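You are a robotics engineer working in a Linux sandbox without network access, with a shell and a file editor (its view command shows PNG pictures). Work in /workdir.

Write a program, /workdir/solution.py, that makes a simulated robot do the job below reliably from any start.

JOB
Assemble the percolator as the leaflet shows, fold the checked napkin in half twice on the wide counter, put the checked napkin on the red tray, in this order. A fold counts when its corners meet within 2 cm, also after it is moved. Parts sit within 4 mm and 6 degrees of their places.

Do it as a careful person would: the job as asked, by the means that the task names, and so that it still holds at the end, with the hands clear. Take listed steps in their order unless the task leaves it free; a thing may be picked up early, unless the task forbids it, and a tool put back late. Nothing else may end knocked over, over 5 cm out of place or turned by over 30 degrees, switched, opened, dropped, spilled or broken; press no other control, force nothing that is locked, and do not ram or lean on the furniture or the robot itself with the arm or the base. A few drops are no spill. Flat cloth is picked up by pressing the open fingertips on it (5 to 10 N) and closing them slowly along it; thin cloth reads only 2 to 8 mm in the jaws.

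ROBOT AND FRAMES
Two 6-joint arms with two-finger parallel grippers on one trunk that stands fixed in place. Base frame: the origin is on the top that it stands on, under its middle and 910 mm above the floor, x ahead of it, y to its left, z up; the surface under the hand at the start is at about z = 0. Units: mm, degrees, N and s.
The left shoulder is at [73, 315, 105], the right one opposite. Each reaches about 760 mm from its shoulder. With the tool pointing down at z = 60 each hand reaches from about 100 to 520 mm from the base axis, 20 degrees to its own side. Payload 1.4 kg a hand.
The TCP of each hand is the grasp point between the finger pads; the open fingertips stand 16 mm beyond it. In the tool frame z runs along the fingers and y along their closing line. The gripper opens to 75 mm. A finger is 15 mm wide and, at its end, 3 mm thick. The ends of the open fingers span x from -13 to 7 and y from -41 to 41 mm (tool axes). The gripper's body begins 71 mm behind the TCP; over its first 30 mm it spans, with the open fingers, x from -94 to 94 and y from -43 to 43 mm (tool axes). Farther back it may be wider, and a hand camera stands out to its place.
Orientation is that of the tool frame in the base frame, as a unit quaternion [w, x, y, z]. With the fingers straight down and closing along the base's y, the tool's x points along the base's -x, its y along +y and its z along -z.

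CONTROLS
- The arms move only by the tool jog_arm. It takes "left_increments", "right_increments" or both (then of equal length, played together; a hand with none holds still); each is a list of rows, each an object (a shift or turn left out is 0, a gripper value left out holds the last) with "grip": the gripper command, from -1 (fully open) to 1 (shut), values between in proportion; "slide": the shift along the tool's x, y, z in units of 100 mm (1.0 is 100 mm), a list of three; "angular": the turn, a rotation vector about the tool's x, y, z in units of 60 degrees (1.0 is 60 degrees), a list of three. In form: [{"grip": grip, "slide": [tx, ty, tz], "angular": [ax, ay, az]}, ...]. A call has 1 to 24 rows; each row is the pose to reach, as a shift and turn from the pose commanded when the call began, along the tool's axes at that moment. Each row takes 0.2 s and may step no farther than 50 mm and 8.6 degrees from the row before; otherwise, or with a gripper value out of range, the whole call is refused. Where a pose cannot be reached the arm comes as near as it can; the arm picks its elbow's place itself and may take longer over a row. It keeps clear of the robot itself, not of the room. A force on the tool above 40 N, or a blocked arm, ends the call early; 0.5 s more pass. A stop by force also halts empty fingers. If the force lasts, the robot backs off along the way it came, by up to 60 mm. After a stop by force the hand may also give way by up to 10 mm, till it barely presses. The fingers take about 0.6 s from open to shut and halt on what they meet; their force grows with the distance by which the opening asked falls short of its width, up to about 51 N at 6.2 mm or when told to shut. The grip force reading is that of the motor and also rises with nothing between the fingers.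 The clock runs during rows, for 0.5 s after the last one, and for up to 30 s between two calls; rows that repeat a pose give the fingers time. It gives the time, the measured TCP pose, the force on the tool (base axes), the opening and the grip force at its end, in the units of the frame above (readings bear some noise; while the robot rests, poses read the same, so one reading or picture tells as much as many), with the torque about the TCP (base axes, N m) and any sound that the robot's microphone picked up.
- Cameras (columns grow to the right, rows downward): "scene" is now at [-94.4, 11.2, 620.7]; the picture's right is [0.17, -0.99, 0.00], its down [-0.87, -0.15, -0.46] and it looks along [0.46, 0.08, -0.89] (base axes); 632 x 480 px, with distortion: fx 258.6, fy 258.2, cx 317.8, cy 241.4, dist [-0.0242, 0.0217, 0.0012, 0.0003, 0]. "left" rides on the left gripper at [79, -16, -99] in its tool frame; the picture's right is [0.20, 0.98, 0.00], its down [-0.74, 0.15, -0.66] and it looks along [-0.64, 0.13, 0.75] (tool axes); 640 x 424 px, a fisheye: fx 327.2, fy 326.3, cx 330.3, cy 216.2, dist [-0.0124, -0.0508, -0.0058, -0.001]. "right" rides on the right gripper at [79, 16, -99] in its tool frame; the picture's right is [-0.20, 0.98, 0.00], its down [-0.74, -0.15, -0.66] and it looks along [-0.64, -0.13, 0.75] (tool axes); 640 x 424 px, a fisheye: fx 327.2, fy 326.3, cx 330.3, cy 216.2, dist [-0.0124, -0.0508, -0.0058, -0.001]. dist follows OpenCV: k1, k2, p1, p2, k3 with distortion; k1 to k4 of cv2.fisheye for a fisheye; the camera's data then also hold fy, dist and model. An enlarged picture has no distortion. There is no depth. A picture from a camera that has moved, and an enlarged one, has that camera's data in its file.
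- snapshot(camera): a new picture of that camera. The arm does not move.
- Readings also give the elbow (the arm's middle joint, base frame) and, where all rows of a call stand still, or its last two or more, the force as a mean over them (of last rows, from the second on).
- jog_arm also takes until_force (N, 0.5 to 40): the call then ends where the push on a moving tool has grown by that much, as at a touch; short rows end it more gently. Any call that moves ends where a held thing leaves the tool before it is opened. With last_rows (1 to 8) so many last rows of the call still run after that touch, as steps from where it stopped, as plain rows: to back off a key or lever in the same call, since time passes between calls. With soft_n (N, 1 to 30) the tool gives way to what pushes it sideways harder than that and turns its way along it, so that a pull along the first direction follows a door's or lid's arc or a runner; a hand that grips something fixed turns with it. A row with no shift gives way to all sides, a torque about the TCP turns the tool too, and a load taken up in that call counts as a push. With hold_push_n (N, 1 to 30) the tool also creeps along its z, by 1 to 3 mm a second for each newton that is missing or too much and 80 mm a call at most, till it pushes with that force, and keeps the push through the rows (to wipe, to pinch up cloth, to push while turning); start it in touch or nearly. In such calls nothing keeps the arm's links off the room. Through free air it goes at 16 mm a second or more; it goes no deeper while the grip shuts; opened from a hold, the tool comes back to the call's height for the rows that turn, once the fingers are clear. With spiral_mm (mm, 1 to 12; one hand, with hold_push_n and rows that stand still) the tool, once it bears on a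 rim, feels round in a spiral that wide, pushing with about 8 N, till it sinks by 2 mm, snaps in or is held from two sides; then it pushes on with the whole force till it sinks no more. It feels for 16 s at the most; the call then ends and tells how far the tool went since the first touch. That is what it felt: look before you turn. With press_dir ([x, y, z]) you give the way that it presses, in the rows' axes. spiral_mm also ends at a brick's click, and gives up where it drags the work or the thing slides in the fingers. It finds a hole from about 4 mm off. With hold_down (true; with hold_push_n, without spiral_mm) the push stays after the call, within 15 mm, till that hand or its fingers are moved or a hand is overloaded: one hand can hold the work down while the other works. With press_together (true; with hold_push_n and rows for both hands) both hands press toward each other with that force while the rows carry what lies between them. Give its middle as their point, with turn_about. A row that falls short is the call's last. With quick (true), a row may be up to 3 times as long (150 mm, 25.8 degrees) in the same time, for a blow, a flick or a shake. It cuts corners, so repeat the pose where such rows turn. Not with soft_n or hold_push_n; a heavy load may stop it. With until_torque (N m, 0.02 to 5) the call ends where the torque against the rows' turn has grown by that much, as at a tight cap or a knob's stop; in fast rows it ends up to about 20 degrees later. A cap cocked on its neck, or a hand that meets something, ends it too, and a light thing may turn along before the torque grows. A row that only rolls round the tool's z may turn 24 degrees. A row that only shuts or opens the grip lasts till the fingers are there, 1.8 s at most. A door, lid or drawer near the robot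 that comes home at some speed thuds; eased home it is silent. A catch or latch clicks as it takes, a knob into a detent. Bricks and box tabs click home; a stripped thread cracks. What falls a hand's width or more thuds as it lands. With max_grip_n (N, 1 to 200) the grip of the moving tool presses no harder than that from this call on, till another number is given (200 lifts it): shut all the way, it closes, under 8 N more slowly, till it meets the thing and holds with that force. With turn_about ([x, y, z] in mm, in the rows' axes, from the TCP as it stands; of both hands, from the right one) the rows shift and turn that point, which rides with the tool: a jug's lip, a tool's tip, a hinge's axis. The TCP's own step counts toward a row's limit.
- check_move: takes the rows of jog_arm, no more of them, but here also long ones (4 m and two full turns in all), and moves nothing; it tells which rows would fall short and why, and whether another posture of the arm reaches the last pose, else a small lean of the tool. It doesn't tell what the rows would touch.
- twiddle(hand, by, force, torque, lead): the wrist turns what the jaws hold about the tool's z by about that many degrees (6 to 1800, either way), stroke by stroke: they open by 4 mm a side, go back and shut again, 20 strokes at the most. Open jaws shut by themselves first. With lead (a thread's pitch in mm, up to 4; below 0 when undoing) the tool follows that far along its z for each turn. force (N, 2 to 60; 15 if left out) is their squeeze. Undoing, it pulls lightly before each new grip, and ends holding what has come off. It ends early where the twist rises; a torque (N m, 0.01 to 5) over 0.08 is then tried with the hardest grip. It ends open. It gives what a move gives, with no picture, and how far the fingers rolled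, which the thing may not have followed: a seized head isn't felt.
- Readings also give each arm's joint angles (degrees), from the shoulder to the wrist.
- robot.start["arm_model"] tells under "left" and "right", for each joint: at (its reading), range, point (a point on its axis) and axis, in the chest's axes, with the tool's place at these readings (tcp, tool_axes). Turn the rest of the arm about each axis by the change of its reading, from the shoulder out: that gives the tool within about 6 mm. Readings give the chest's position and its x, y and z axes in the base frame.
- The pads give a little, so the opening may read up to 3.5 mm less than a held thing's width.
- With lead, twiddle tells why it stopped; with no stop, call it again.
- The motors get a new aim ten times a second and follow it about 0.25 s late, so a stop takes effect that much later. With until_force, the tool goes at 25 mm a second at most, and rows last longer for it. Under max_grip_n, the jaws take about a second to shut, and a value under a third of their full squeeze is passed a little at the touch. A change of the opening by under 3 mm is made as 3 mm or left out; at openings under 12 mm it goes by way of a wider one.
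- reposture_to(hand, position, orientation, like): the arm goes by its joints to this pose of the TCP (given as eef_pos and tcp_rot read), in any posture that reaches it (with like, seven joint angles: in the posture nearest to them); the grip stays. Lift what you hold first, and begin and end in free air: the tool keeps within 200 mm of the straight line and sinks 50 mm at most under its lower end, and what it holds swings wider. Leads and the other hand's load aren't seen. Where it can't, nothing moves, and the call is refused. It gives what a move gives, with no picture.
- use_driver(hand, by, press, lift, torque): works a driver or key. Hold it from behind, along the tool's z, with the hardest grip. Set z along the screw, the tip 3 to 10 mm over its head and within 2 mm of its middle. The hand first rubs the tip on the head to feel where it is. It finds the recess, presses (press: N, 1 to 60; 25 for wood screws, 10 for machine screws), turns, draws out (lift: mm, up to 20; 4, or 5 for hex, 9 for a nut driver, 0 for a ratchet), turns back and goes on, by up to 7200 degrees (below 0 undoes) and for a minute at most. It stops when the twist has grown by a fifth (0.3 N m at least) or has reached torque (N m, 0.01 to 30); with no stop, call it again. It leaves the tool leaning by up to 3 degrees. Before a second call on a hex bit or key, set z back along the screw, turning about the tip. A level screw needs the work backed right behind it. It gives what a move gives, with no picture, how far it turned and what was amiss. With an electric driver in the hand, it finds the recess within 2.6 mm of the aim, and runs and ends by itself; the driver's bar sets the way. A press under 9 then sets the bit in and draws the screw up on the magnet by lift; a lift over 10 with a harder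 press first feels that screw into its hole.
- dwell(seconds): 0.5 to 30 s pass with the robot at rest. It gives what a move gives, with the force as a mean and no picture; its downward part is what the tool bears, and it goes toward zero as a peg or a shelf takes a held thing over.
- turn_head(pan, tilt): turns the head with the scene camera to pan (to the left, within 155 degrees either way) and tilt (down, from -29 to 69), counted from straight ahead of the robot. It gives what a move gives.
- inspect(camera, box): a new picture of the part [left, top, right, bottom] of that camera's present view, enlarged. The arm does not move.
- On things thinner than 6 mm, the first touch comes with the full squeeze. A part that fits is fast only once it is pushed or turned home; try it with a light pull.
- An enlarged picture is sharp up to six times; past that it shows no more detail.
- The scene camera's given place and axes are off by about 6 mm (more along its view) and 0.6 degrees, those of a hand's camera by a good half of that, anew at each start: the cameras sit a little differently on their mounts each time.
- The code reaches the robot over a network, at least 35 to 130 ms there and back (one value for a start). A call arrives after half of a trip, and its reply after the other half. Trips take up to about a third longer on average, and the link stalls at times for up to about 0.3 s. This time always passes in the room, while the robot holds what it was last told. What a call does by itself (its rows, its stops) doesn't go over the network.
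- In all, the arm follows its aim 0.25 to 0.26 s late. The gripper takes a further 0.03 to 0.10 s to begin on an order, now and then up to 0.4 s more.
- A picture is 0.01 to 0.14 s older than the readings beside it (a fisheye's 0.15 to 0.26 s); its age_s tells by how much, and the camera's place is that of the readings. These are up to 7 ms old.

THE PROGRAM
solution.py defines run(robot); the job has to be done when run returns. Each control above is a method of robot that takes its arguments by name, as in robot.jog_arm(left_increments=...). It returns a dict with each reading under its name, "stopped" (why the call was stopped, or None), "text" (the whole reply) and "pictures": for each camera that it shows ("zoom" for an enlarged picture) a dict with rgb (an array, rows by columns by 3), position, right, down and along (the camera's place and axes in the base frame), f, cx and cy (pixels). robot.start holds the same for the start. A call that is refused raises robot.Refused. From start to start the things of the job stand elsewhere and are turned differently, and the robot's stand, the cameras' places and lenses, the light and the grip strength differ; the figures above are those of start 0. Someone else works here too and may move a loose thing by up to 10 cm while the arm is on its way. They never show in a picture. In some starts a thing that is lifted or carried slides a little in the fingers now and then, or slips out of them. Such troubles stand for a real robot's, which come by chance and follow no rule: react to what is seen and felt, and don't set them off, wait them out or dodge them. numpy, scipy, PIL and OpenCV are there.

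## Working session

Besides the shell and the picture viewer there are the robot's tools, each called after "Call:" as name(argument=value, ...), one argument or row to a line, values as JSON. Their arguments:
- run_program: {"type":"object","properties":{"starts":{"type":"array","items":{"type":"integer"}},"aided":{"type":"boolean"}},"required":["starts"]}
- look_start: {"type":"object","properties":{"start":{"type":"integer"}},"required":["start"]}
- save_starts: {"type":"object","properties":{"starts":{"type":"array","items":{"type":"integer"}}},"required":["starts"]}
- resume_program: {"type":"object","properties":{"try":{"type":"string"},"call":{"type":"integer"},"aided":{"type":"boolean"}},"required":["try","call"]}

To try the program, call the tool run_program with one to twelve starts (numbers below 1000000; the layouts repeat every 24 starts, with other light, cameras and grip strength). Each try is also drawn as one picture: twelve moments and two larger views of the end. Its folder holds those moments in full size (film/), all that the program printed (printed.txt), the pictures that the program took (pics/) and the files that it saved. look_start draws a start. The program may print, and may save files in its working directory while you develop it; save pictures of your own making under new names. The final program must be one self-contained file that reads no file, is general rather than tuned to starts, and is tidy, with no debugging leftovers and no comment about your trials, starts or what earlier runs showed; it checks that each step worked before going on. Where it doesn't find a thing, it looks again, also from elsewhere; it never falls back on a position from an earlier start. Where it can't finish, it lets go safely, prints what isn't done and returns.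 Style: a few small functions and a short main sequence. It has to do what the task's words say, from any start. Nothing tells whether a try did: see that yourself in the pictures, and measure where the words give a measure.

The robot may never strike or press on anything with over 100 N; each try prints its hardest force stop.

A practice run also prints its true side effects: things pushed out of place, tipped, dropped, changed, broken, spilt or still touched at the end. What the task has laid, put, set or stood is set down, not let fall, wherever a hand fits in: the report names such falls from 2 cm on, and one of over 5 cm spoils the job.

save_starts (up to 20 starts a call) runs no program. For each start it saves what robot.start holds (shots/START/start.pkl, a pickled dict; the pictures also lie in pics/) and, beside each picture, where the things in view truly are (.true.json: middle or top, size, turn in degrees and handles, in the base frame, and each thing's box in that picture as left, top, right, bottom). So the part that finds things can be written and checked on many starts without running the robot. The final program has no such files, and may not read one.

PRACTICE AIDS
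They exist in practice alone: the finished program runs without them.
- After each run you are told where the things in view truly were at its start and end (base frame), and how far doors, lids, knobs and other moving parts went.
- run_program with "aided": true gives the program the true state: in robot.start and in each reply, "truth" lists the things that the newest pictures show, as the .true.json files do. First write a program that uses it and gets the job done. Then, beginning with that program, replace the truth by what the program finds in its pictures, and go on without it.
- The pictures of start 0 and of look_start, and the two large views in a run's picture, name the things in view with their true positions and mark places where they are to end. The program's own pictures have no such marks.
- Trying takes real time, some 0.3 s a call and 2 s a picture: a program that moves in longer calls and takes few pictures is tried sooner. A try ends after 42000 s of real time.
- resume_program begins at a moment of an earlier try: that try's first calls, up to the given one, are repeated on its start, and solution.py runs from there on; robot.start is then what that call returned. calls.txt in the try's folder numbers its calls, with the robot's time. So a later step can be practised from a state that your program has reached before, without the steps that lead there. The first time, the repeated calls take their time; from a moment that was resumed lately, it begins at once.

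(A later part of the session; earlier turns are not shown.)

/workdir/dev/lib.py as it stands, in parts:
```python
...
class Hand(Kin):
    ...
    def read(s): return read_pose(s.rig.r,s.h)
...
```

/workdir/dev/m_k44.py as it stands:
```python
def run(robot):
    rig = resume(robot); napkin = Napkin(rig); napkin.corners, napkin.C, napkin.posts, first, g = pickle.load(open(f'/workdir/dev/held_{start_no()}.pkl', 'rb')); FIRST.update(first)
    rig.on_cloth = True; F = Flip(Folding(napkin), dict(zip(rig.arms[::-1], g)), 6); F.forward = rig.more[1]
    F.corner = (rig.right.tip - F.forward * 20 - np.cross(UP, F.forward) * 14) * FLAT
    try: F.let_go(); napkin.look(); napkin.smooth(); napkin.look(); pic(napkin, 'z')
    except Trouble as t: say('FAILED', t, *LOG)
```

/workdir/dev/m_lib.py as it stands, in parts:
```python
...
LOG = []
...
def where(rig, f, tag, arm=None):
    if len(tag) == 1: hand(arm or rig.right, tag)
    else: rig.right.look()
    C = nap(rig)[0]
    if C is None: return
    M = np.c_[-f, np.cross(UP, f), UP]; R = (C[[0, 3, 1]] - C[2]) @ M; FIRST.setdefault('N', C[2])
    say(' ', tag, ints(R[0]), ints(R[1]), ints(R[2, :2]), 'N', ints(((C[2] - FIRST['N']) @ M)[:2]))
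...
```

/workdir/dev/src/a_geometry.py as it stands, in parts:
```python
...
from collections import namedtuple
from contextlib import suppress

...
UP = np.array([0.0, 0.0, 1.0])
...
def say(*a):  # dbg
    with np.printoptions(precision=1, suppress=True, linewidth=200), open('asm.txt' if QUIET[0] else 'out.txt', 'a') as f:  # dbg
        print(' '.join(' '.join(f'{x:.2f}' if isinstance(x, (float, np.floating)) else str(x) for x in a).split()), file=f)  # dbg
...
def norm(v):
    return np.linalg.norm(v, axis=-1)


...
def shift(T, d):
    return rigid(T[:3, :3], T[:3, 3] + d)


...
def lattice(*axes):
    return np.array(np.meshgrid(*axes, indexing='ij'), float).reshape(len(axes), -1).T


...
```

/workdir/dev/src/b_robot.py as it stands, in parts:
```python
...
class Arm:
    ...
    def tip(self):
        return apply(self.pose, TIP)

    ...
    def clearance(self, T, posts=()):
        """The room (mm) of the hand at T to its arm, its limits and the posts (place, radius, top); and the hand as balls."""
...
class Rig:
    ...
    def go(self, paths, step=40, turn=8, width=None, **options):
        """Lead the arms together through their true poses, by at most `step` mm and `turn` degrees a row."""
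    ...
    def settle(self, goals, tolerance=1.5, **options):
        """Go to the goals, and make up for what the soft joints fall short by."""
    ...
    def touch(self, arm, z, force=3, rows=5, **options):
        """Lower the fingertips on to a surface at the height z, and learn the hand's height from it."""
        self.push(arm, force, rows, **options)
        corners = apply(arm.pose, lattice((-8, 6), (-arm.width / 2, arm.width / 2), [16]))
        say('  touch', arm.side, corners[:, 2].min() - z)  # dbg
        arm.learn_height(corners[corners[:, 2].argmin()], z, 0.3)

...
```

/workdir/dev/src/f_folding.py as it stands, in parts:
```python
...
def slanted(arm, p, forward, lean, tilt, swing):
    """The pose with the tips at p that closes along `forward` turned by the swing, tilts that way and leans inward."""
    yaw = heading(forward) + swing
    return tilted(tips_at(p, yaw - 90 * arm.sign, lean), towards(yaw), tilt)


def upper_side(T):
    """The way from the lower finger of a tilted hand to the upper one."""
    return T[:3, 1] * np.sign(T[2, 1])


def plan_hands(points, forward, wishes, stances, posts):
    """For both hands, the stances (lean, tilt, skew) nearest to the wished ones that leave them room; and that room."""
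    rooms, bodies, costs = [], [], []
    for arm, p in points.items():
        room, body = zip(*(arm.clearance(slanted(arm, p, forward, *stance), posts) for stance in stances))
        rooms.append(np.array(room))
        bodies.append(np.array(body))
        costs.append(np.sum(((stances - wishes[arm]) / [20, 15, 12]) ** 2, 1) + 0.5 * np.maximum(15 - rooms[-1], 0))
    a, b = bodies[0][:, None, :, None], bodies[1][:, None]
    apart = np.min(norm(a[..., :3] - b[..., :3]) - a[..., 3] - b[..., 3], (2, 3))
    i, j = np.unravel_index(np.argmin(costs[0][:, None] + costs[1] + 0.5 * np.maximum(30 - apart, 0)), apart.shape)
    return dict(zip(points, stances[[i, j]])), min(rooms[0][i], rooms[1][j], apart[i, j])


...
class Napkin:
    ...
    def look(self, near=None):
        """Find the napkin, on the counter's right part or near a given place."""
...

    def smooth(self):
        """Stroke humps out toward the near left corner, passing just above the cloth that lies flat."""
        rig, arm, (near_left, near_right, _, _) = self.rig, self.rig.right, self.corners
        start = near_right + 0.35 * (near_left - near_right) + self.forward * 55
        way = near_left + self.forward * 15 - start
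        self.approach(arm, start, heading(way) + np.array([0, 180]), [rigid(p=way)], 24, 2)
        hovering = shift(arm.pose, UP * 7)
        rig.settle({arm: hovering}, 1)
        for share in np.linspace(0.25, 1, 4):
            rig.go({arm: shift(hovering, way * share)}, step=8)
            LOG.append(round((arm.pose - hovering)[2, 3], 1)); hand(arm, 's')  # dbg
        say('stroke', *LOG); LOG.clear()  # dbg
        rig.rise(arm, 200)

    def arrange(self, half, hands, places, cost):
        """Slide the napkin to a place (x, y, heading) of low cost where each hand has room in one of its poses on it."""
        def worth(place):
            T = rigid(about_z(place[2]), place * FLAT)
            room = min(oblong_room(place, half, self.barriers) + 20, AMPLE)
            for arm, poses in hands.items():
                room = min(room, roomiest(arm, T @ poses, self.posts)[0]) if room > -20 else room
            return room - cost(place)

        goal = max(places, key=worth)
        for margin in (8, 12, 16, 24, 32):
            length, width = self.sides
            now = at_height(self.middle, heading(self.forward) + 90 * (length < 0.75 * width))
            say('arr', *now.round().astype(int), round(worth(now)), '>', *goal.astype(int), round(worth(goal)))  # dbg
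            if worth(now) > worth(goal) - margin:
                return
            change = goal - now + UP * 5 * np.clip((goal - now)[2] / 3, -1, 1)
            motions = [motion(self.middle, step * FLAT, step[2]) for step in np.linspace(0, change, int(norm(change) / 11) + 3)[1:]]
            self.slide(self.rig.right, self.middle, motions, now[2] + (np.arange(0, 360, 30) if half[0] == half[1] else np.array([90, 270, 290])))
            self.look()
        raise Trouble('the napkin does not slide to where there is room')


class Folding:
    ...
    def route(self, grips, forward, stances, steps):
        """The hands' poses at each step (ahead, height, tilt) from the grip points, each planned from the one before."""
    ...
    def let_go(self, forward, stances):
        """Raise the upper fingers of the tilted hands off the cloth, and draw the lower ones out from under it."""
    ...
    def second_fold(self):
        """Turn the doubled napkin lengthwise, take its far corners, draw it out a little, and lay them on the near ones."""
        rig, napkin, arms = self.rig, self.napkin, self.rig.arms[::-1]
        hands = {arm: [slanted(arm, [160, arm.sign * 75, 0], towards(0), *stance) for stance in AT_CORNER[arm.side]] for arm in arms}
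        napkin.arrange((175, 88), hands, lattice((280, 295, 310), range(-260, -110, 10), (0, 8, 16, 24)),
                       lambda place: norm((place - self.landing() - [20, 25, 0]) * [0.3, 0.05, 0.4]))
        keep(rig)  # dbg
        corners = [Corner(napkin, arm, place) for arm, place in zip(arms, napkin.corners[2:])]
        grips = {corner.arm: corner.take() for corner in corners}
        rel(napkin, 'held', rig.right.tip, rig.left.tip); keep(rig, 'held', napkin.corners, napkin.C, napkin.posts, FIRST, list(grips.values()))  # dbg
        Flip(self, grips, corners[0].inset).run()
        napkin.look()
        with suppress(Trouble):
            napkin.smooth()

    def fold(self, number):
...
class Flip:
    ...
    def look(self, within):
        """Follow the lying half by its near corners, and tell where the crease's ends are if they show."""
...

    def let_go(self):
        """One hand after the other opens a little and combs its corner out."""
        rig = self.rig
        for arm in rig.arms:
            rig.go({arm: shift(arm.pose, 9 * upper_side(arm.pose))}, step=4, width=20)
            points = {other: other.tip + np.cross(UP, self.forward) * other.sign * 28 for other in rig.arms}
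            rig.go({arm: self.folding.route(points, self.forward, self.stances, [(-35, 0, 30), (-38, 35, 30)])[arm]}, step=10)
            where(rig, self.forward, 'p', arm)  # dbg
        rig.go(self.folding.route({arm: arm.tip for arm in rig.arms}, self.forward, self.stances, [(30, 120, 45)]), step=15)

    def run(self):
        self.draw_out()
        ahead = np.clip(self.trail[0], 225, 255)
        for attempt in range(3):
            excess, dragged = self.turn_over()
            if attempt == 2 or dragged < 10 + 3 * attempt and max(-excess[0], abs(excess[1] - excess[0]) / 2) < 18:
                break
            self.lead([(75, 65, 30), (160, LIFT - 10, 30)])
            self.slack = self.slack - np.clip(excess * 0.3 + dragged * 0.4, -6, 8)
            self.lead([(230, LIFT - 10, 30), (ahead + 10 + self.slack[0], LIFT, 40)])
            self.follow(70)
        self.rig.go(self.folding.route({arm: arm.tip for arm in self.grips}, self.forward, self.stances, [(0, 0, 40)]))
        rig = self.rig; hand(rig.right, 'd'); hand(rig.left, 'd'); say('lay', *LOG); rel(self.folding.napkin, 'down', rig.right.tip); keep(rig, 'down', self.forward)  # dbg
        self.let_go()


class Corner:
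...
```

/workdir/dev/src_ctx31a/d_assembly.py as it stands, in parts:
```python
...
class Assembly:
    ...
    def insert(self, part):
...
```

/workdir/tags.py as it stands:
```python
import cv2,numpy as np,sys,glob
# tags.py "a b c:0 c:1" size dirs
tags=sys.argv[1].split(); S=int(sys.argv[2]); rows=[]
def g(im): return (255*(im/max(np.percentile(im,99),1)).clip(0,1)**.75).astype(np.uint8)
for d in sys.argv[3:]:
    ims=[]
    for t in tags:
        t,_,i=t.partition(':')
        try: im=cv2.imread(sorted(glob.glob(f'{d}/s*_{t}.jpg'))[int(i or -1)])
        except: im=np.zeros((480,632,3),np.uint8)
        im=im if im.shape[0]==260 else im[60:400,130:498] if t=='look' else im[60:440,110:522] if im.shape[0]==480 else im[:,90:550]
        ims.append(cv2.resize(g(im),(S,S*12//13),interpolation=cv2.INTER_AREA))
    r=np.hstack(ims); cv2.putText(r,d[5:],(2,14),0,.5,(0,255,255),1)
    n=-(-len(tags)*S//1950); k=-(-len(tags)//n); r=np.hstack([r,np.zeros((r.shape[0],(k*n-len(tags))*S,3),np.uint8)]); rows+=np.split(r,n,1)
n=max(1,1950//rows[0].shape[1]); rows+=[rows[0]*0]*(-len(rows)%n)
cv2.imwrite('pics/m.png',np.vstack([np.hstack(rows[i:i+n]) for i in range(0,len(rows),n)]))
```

View /workdir/pics/m.png

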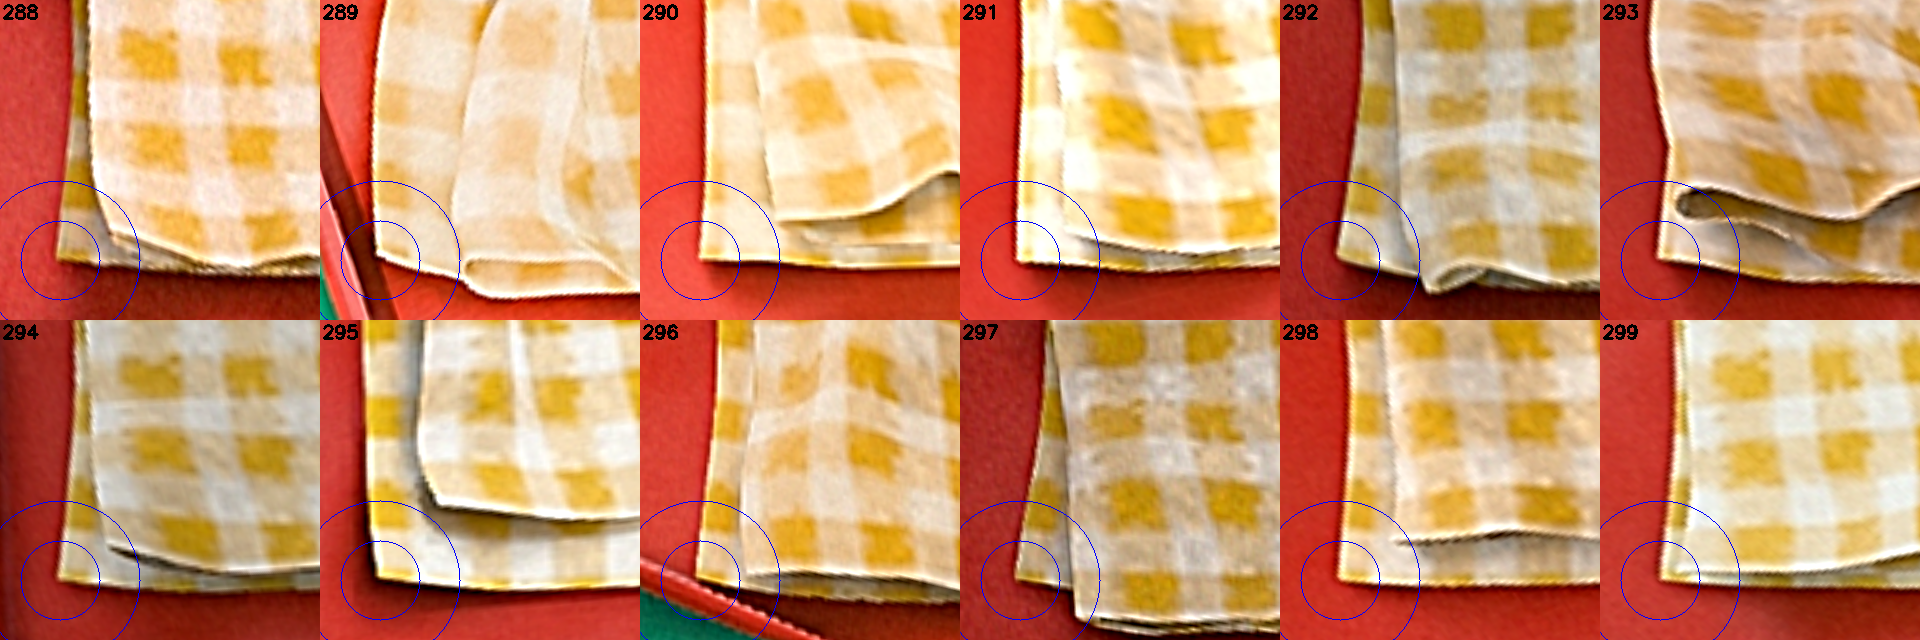

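```bash
cd /workdir; python3 - <<'E'
import sys,re; sys.path.insert(0,'dev'); from ed import sub
s=open('dev/src/f_folding.py').read()
a=s.index('    def smooth(self):'); b=s.index('    def arrange(self, half')
s=s[:a]+s[b:]; open('dev/src/f_folding.py','w').write(s)
sub('f_folding.py','''        napkin.look()
        with suppress(Trouble):
            napkin.smooth()
''','','''def plan_hands(''','''def between(a, b):
    """The room between two hands, each given as balls (x, y, z, radius)."""
    a, b = a[..., None, :], b[..., None, :, :]
    return np.min(norm(a[..., :3] - b[..., :3]) - a[..., 3] - b[..., 3], (-2, -1))


def plan_hands(''','''    a, b = bodies[0][:, None, :, None], bodies[1][:, None]
    apart = np.min(norm(a[..., :3] - b[..., :3]) - a[..., 3] - b[..., 3], (2, 3))
''','''    apart = between(bodies[0][:, None], bodies[1])
''','''    def let_go(self):
        """One hand after the other opens a little and combs its corner out."""
        rig = self.rig
        for arm in rig.arms:
            rig.go({arm: shift(arm.pose, 9 * upper_side(arm.pose))}, step=4, width=20)
            points = {other: other.tip + np.cross(UP, self.forward) * other.sign * 28 for other in rig.arms}
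            rig.go({arm: self.folding.route(points, self.forward, self.stances, [(-35, 0, 30), (-38, 35, 30)])[arm]}, step=10)
            where(rig, self.forward, 'p', arm)  # dbg
        rig.go(self.folding.route({arm: arm.tip for arm in rig.arms}, self.forward, self.stances, [(30, 120, 45)]), step=15)
''','''    def let_go(self, arm):
        """Open the hand a little and draw it off its corner."""
        rig = self.rig
        rig.go({arm: shift(arm.pose, 9 * upper_side(arm.pose))}, step=4, width=20)
        points = {other: other.tip + np.cross(UP, self.forward) * other.sign * 28 for other in rig.arms}
        rig.go({arm: self.folding.route(points, self.forward, self.stances, [(-35, 0, 30), (-38, 35, 30)])[arm]}, step=10)
        where(rig, self.forward, 'p', arm)  # dbg

    def smooth(self):
        """Stroke out the hump that the left hand's grip has left, as far as there is room, just above the flat cloth."""
        rig, (arm, other), left = self.rig, self.rig.arms, np.cross(UP, self.forward)
        places = self.corner + np.linspace(self.forward * 50 + left * 75, self.forward * 22 + left * 155, 5)
        holding = other.clearance(other.pose)[1]

        def is_free(T):
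            room, body = arm.clearance(T, self.folding.napkin.posts)
            return min(room, between(body, holding) - 10) > 8

        strokes = [[slanted(arm, p, self.forward, *stance) for p in places] for stance in lattice((30, 20, 10), (0, 20, 40), [0])]
        stroke = max((list(takewhile(is_free, poses)) for poses in strokes), key=len)
        say('stroke', *[len(list(takewhile(is_free, poses))) for poses in strokes])  # dbg
        if stroke:
            rig.go({arm: [shift(stroke[0], UP * z) for z in (65, 22)]}, step=15)
            rig.touch(arm, 3, 2, 8)
            rig.settle({arm: shift(arm.pose, UP * 6)}, 1)
            for T in stroke[1:]:
                rig.go({arm: shift(T, UP * 9)}, step=8)
                LOG.append(round(arm.tip[2], 1))  # dbg
            say(*LOG); LOG.clear()  # dbg
            rig.go({arm: shift(arm.pose, UP * 45)}, step=15)
''','''        self.let_go()

''','''        self.let_go(self.rig.left)
        self.smooth()
        self.let_go(self.rig.right)
        self.rig.go(self.folding.route({arm: arm.tip for arm in self.grips}, self.forward, self.stances, [(30, 120, 45)]), step=15)

''')
sub('f_folding.py','''            rig.settle({arm: shift(arm.pose, UP * 6)}, 1)
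            for T in stroke[1:]:
                rig.go({arm: shift(T, UP * 9)}, step=8)
''','''            hover = UP * (arm.tip[2] + 6)
            rig.settle({arm: shift(arm.pose, UP * 6)}, 1)
            for T in stroke[1:]:
                rig.go({arm: shift(T, hover)}, step=8)
''')
s=open('dev/m_k44.py').read().replace("F.let_go(); napkin.look(); napkin.smooth();","F.look(35); F.let_go(rig.left); F.smooth(); F.let_go(rig.right); rig.go(F.folding.route({arm: arm.tip for arm in F.grips}, F.forward, F.stances, [(30, 120, 45)]), step=15);")
open('dev/m_k44.py','w').write(s)
E
sed -i 's/^from contextlib import suppress/&\nfrom itertools import takewhile/' dev/src/a_geometry.py; grep -n "^import\|^from" dev/src/*.py; python3 dev/build.py dev/m_k44.py
```

```text
dev/src/a_geometry.py:2:import os, pickle  # dbg
dev/src/a_geometry.py:3:import re
dev/src/a_geometry.py:4:from collections import namedtuple
dev/src/a_geometry.py:5:from contextlib import suppress
dev/src/a_geometry.py:6:from itertools import takewhile
dev/src/a_geometry.py:8:import cv2
dev/src/a_geometry.py:9:import numpy as np
dev/src/a_geometry.py:10:from scipy.ndimage import grey_erosion, uniform_filter1d
dev/src/a_geometry.py:11:from scipy.spatial.transform import Rotation
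1881 lines
```

Call:
resume_program(
  try="184_start203",
  call=236,
  aided=true,
)

```text
start 203: the program ran to its end; ended at 327 s after 11 calls; force stops 0; side effects: none; picture: runs/195_start203/film.png
truly, at the start (base frame, mm): percolator middle [404.0, 77.0, 58.0], turned 5.0 degrees; pump stem middle [363.0, 315.0, 56.0], turned -113.0 degrees; coil spring middle [336.0, 396.0, 12.0], turned -113.0 degrees; coffee strainer middle [417.0, 429.0, 22.0], turned -113.0 degrees; spreader disc middle [295.0, 480.0, 10.0], turned -113.0 degrees; percolator lid middle [254.0, 362.0, 24.0], turned -113.0 degrees; checked napkin middle [370.0, -179.0, 0.0], its own corners [[169.0, -30.0, 1.0], [223.0, -369.0, 1.0], [562.0, -322.0, 1.0], [508.0, 17.0, 1.0]], 100% lying open; wide counter top [400.0, 70.0, 0.0], turned -90.0 degrees; red tray top [330.0, 393.0, 4.0], turned -113.0 degrees; red tray middle [330.0, 393.0, 6.0], turned -113.0 degrees; microwave door middle [481.0, -493.0, 144.0], turned to 0.0 degrees (shut 0.0, open 100.0); microwave time dial middle [236.0, -468.0, 149.0], turned to 0.0 degrees (shut 0.0, open 330.0); microwave stop button middle [258.0, -477.0, 47.0], slid to -0.0 (shut 0.0, open 2.0); microwave start button middle [214.0, -477.0, 47.0], slid to -0.0 (shut 0.0, open 2.0); percolator leaflet middle [710.0, 234.0, 133.0], turned -89.0 degrees; microwave turntable middle [472.0, -663.0, 49.0], turned to 0.0 degrees (shut 0.0, open 90.0)
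truly, at the end (base frame, mm): percolator middle [404.0, 77.0, 58.0], turned 5.0 degrees; pump stem middle [363.0, 315.0, 56.0], turned -113.0 degrees; coil spring middle [336.0, 396.0, 12.0], turned -113.0 degrees; coffee strainer middle [417.0, 429.0, 22.0], turned -113.0 degrees; spreader disc middle [295.0, 480.0, 10.0], turned -113.0 degrees; percolator lid middle [254.0, 362.0, 24.0], turned -113.0 degrees; checked napkin middle [389.0, -147.0, 5.0], its own corners [[314.0, -223.0, 4.0], [313.0, -224.0, 1.0], [307.0, -221.0, 1.0], [304.0, -223.0, 2.0]], 26% lying open; wide counter top [400.0, 70.0, 0.0], turned -90.0 degrees; red tray top [330.0, 393.0, 4.0], turned -113.0 degrees; microwave time dial middle [236.0, -468.0, 149.0], turned to 0.0 degrees (shut 0.0, open 330.0); microwave door middle [481.0, -493.0, 144.0], turned to 0.0 degrees (shut 0.0, open 100.0); microwave stop button middle [258.0, -477.0, 47.0], slid to -0.0 (shut 0.0, open 2.0); red tray middle [330.0, 393.0, 6.0], turned -113.0 degrees; microwave start button middle [214.0, -477.0, 47.0], slid to -0.0 (shut 0.0, open 2.0); glass dish middle [425.0, -678.0, 296.0], turned 180.0 degrees
truly, parts that move: microwave door turns from 0 (shut) to 100 (open) degrees: 0 at the start, 0 to 0 on the way, 0 at the end; microwave time dial turns from 0 (shut) to 330 (open) degrees: 0 at the start, 0 to 0 on the way, 0 at the end; microwave stop button slides from 0 (shut) to 2 (open) mm: -0 at the start, -0 to -0 on the way, -0 at the end; microwave start button slides from 0 (shut) to 2 (open) mm: -0 at the start, -0 to -0 on the way, -0 at the end; microwave turntable turns from 0 (shut) to 90 (open) degrees: 0 at the start, 0 to 0 on the way, 0 at the end; toaster cancel button slides from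 0 (shut) to 2 (open) mm: -0 at the start, -0 to -0 on the way, -0 at the end; toaster browning dial turns from 0 (shut) to 250 (open) degrees: 100 at the start, 100 to 100 on the way, 100 at the end
```

Call:
resume_program(
  try="184_start192",
  call=246,
  aided=true,
)

```text
start 192: the program ran to its end; ended at 342 s after 11 calls; force stops 0; side effects: none; picture: runs/196_start192/film.png
truly, at the start (base frame, mm): percolator middle [365.0, 108.0, 58.0], turned 176.0 degrees; pump stem middle [224.0, 380.0, 56.0], turned 122.0 degrees; coil spring middle [305.0, 354.0, 12.0], turned 122.0 degrees; coffee strainer middle [285.0, 269.0, 22.0], turned 122.0 degrees; spreader disc middle [397.0, 338.0, 10.0], turned 122.0 degrees; percolator lid middle [326.0, 440.0, 24.0], turned 122.0 degrees; checked napkin middle [422.0, -206.0, 0.0], its own corners [[238.0, -36.0, 1.0], [255.0, -379.0, 1.0], [597.0, -368.0, 1.0], [579.0, -26.0, 1.0]], 100% lying open; wide counter top [400.0, 70.0, 0.0], turned -90.0 degrees; red tray top [307.0, 360.0, 4.0], turned 122.0 degrees; red tray middle [307.0, 360.0, 6.0], turned 122.0 degrees; microwave door middle [481.0, -493.0, 144.0], turned to 0.0 degrees (shut 0.0, open 100.0); microwave time dial middle [236.0, -468.0, 149.0], turned to 0.0 degrees (shut 0.0, open 330.0); microwave stop button middle [258.0, -477.0, 47.0], slid to -0.0 (shut 0.0, open 2.0); microwave start button middle [214.0, -477.0, 47.0], slid to -0.0 (shut 0.0, open 2.0); orange t-shirt middle [195.0, 794.0, 2.0], its own corners (two of the hem, then the upper outer ends) [[362.0, 1025.0, 2.0], [29.0, 1025.0, 2.0], [-57.0, 679.0, 3.0], [447.0, 679.0, 3.0]], the middle of its top edge [195.0, 591.0, 2.0], 100% lying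 open; microwave turntable middle [472.0, -663.0, 49.0], turned to 0.0 degrees (shut 0.0, open 90.0)
truly, at the end (base frame, mm): percolator middle [365.0, 108.0, 58.0], turned 176.0 degrees; pump stem middle [224.0, 380.0, 56.0], turned 122.0 degrees; coil spring middle [305.0, 354.0, 12.0], turned 122.0 degrees; coffee strainer middle [285.0, 269.0, 22.0], turned 122.0 degrees; spreader disc middle [397.0, 338.0, 10.0], turned 122.0 degrees; percolator lid middle [326.0, 440.0, 24.0], turned 122.0 degrees; checked napkin middle [330.0, -186.0, 6.0], its own corners [[244.0, -250.0, 4.0], [249.0, -254.0, 1.0], [242.0, -251.0, 1.0], [245.0, -250.0, 14.0]], 27% lying open; wide counter top [400.0, 70.0, 0.0], turned -90.0 degrees; red tray top [307.0, 360.0, 4.0], turned 122.0 degrees; microwave time dial middle [236.0, -468.0, 149.0], turned to 0.0 degrees (shut 0.0, open 330.0); microwave door middle [481.0, -493.0, 144.0], turned to 0.0 degrees (shut 0.0, open 100.0); microwave stop button middle [258.0, -477.0, 47.0], slid to -0.0 (shut 0.0, open 2.0); microwave start button middle [214.0, -477.0, 47.0], slid to -0.0 (shut 0.0, open 2.0); red tray middle [307.0, 360.0, 6.0], turned 122.0 degrees; glass dish middle [425.0, -678.0, 296.0], turned 180.0 degrees
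truly, parts that move: microwave door turns from 0 (shut) to 100 (open) degrees: 0 at the start, 0 to 0 on the way, 0 at the end; microwave time dial turns from 0 (shut) to 330 (open) degrees: 0 at the start, 0 to 0 on the way, 0 at the end; microwave stop button slides from 0 (shut) to 2 (open) mm: -0 at the start, -0 to -0 on the way, -0 at the end; microwave start button slides from 0 (shut) to 2 (open) mm: -0 at the start, -0 to -0 on the way, -0 at the end; microwave turntable turns from 0 (shut) to 90 (open) degrees: 0 at the start, 0 to 0 on the way, 0 at the end; toaster cancel button slides from 0 (shut) to 2 (open) mm: -0 at the start, -0 to -0 on the way, -0 at the end; toaster browning dial turns from 0 (shut) to 250 (open) degrees: 100 at the start, 100 to 100 on the way, 100 at the end
```

Call:
resume_program(
  try="184_start197",
  call=234,
  aided=true,
)

```text
start 197: the program ran to its end; ended at 311 s after 11 calls; force stops 0; side effects: none; picture: runs/197_start197/film.png
truly, at the start (base frame, mm): percolator middle [386.0, 98.0, 58.0], turned -168.0 degrees; pump stem middle [278.0, 461.0, 56.0], turned 86.0 degrees; coil spring middle [329.0, 393.0, 12.0], turned 86.0 degrees; coffee strainer middle [263.0, 336.0, 22.0], turned 86.0 degrees; spreader disc middle [394.0, 326.0, 10.0], turned 86.0 degrees; percolator lid middle [395.0, 450.0, 24.0], turned 86.0 degrees; checked napkin middle [353.0, -197.0, 0.0], its own corners [[136.0, -73.0, 1.0], [228.0, -403.0, 1.0], [560.0, -318.0, 1.0], [468.0, 12.0, 1.0]], 100% lying open; wide counter top [400.0, 70.0, 0.0], turned -90.0 degrees; red tray top [333.0, 397.0, 4.0], turned 86.0 degrees; red tray middle [333.0, 397.0, 6.0], turned 86.0 degrees; microwave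 door middle [481.0, -493.0, 144.0], turned to 0.0 degrees (shut 0.0, open 100.0); microwave time dial middle [236.0, -468.0, 149.0], turned to 0.0 degrees (shut 0.0, open 330.0); microwave stop button middle [258.0, -477.0, 47.0], slid to -0.0 (shut 0.0, open 2.0); orange t-shirt middle [195.0, 794.0, 2.0], its own corners (two of the hem, then the upper outer ends) [[362.0, 1025.0, 2.0], [29.0, 1025.0, 2.0], [-57.0, 679.0, 3.0], [447.0, 679.0, 3.0]], the middle of its top edge [195.0, 591.0, 2.0], 100% lying open; microwave start button middle [214.0, -477.0, 47.0], slid to -0.0 (shut 0.0, open 2.0); microwave turntable middle [472.0, -663.0, 49.0], turned to 0.0 degrees (shut 0.0, open 90.0)
truly, at the end (base frame, mm): percolator middle [386.0, 98.0, 58.0], turned -168.0 degrees; pump stem middle [278.0, 461.0, 56.0], turned 86.0 degrees; coil spring middle [329.0, 393.0, 12.0], turned 86.0 degrees; coffee strainer middle [263.0, 336.0, 22.0], turned 86.0 degrees; spreader disc middle [394.0, 326.0, 10.0], turned 86.0 degrees; percolator lid middle [395.0, 450.0, 24.0], turned 86.0 degrees; checked napkin middle [366.0, -159.0, 5.0], its own corners [[302.0, -245.0, 9.0], [309.0, -251.0, 1.0], [298.0, -244.0, 2.0], [308.0, -248.0, 11.0]], 27% lying open; red tray top [333.0, 397.0, 4.0], turned 86.0 degrees; microwave time dial middle [236.0, -468.0, 149.0], turned to 0.0 degrees (shut 0.0, open 330.0); microwave door middle [481.0, -493.0, 144.0], turned to 0.0 degrees (shut 0.0, open 100.0); microwave stop button middle [258.0, -477.0, 47.0], slid to -0.0 (shut 0.0, open 2.0); microwave start button middle [214.0, -477.0, 47.0], slid to -0.0 (shut 0.0, open 2.0); red tray middle [333.0, 397.0, 6.0], turned 86.0 degrees; glass dish middle [425.0, -678.0, 296.0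], turned 180.0 degrees
truly, parts that move: microwave door turns from 0 (shut) to 100 (open) degrees: 0 at the start, 0 to 0 on the way, 0 at the end; microwave time dial turns from 0 (shut) to 330 (open) degrees: 0 at the start, 0 to 0 on the way, 0 at the end; microwave stop button slides from 0 (shut) to 2 (open) mm: -0 at the start, -0 to -0 on the way, -0 at the end; microwave start button slides from 0 (shut) to 2 (open) mm: -0 at the start, -0 to -0 on the way, -0 at the end; microwave turntable turns from 0 (shut) to 90 (open) degrees: 0 at the start, 0 to 0 on the way, 0 at the end; toaster cancel button slides from 0 (shut) to 2 (open) mm: -0 at the start, -0 to -0 on the way, -0 at the end; toaster browning dial turns from 0 (shut) to 250 (open) degrees: 100 at the start, 100 to 100 on the way, 100 at the end
```

```bash
cd /workdir; tail -qn6 runs/19[567]_start*/out.txt | cut -c1-130; python3 tags.py "z" 320 runs/19[567]_start*
```

```text
resumed with stored state
p [-14,6,30] [-13,6,32] [-6,-2] N [0,0]
stroke 0 0 0 0 0 0 0 0 0
p [-7,-1,3] [3,-2,1] [-6,-2] N [0,0]
look [ 385. -151.] -7 [171. 162.] gaps 3 8 10 7 9 4 [[4,0],[4,-1],[-3,1],[-5,-1]] z 36 # 10
resumed with stored state
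p [-13,11,16] [-16,14,12] [-7,-2] N [0,0]
stroke 0 0 0 0 0 0 0 0 0
p [-2,1,3] [-3,1,13] [-7,-2] N [32,-31]
look [ 342. -182.] -12 [173. 173.] gaps 7 4 10 8 14 13 [[-1,1],[4,-2],[-3,0],[0,1]] z 49 # 10
resumed with stored state
p [-16,3,21] [-20,0,13] [-11,-8] N [0,0]
stroke 0 0 0 0 0 0 0 0 0
p [-4,-1,7] [-10,-4,9] [-11,-7] N [0,-1]
look [ 373. -153.] 8 [164. 170.] gaps 12 8 7 13 10 14 [[-2,2],[4,-5],[-6,4],[4,-2]] z 36 # 10
```

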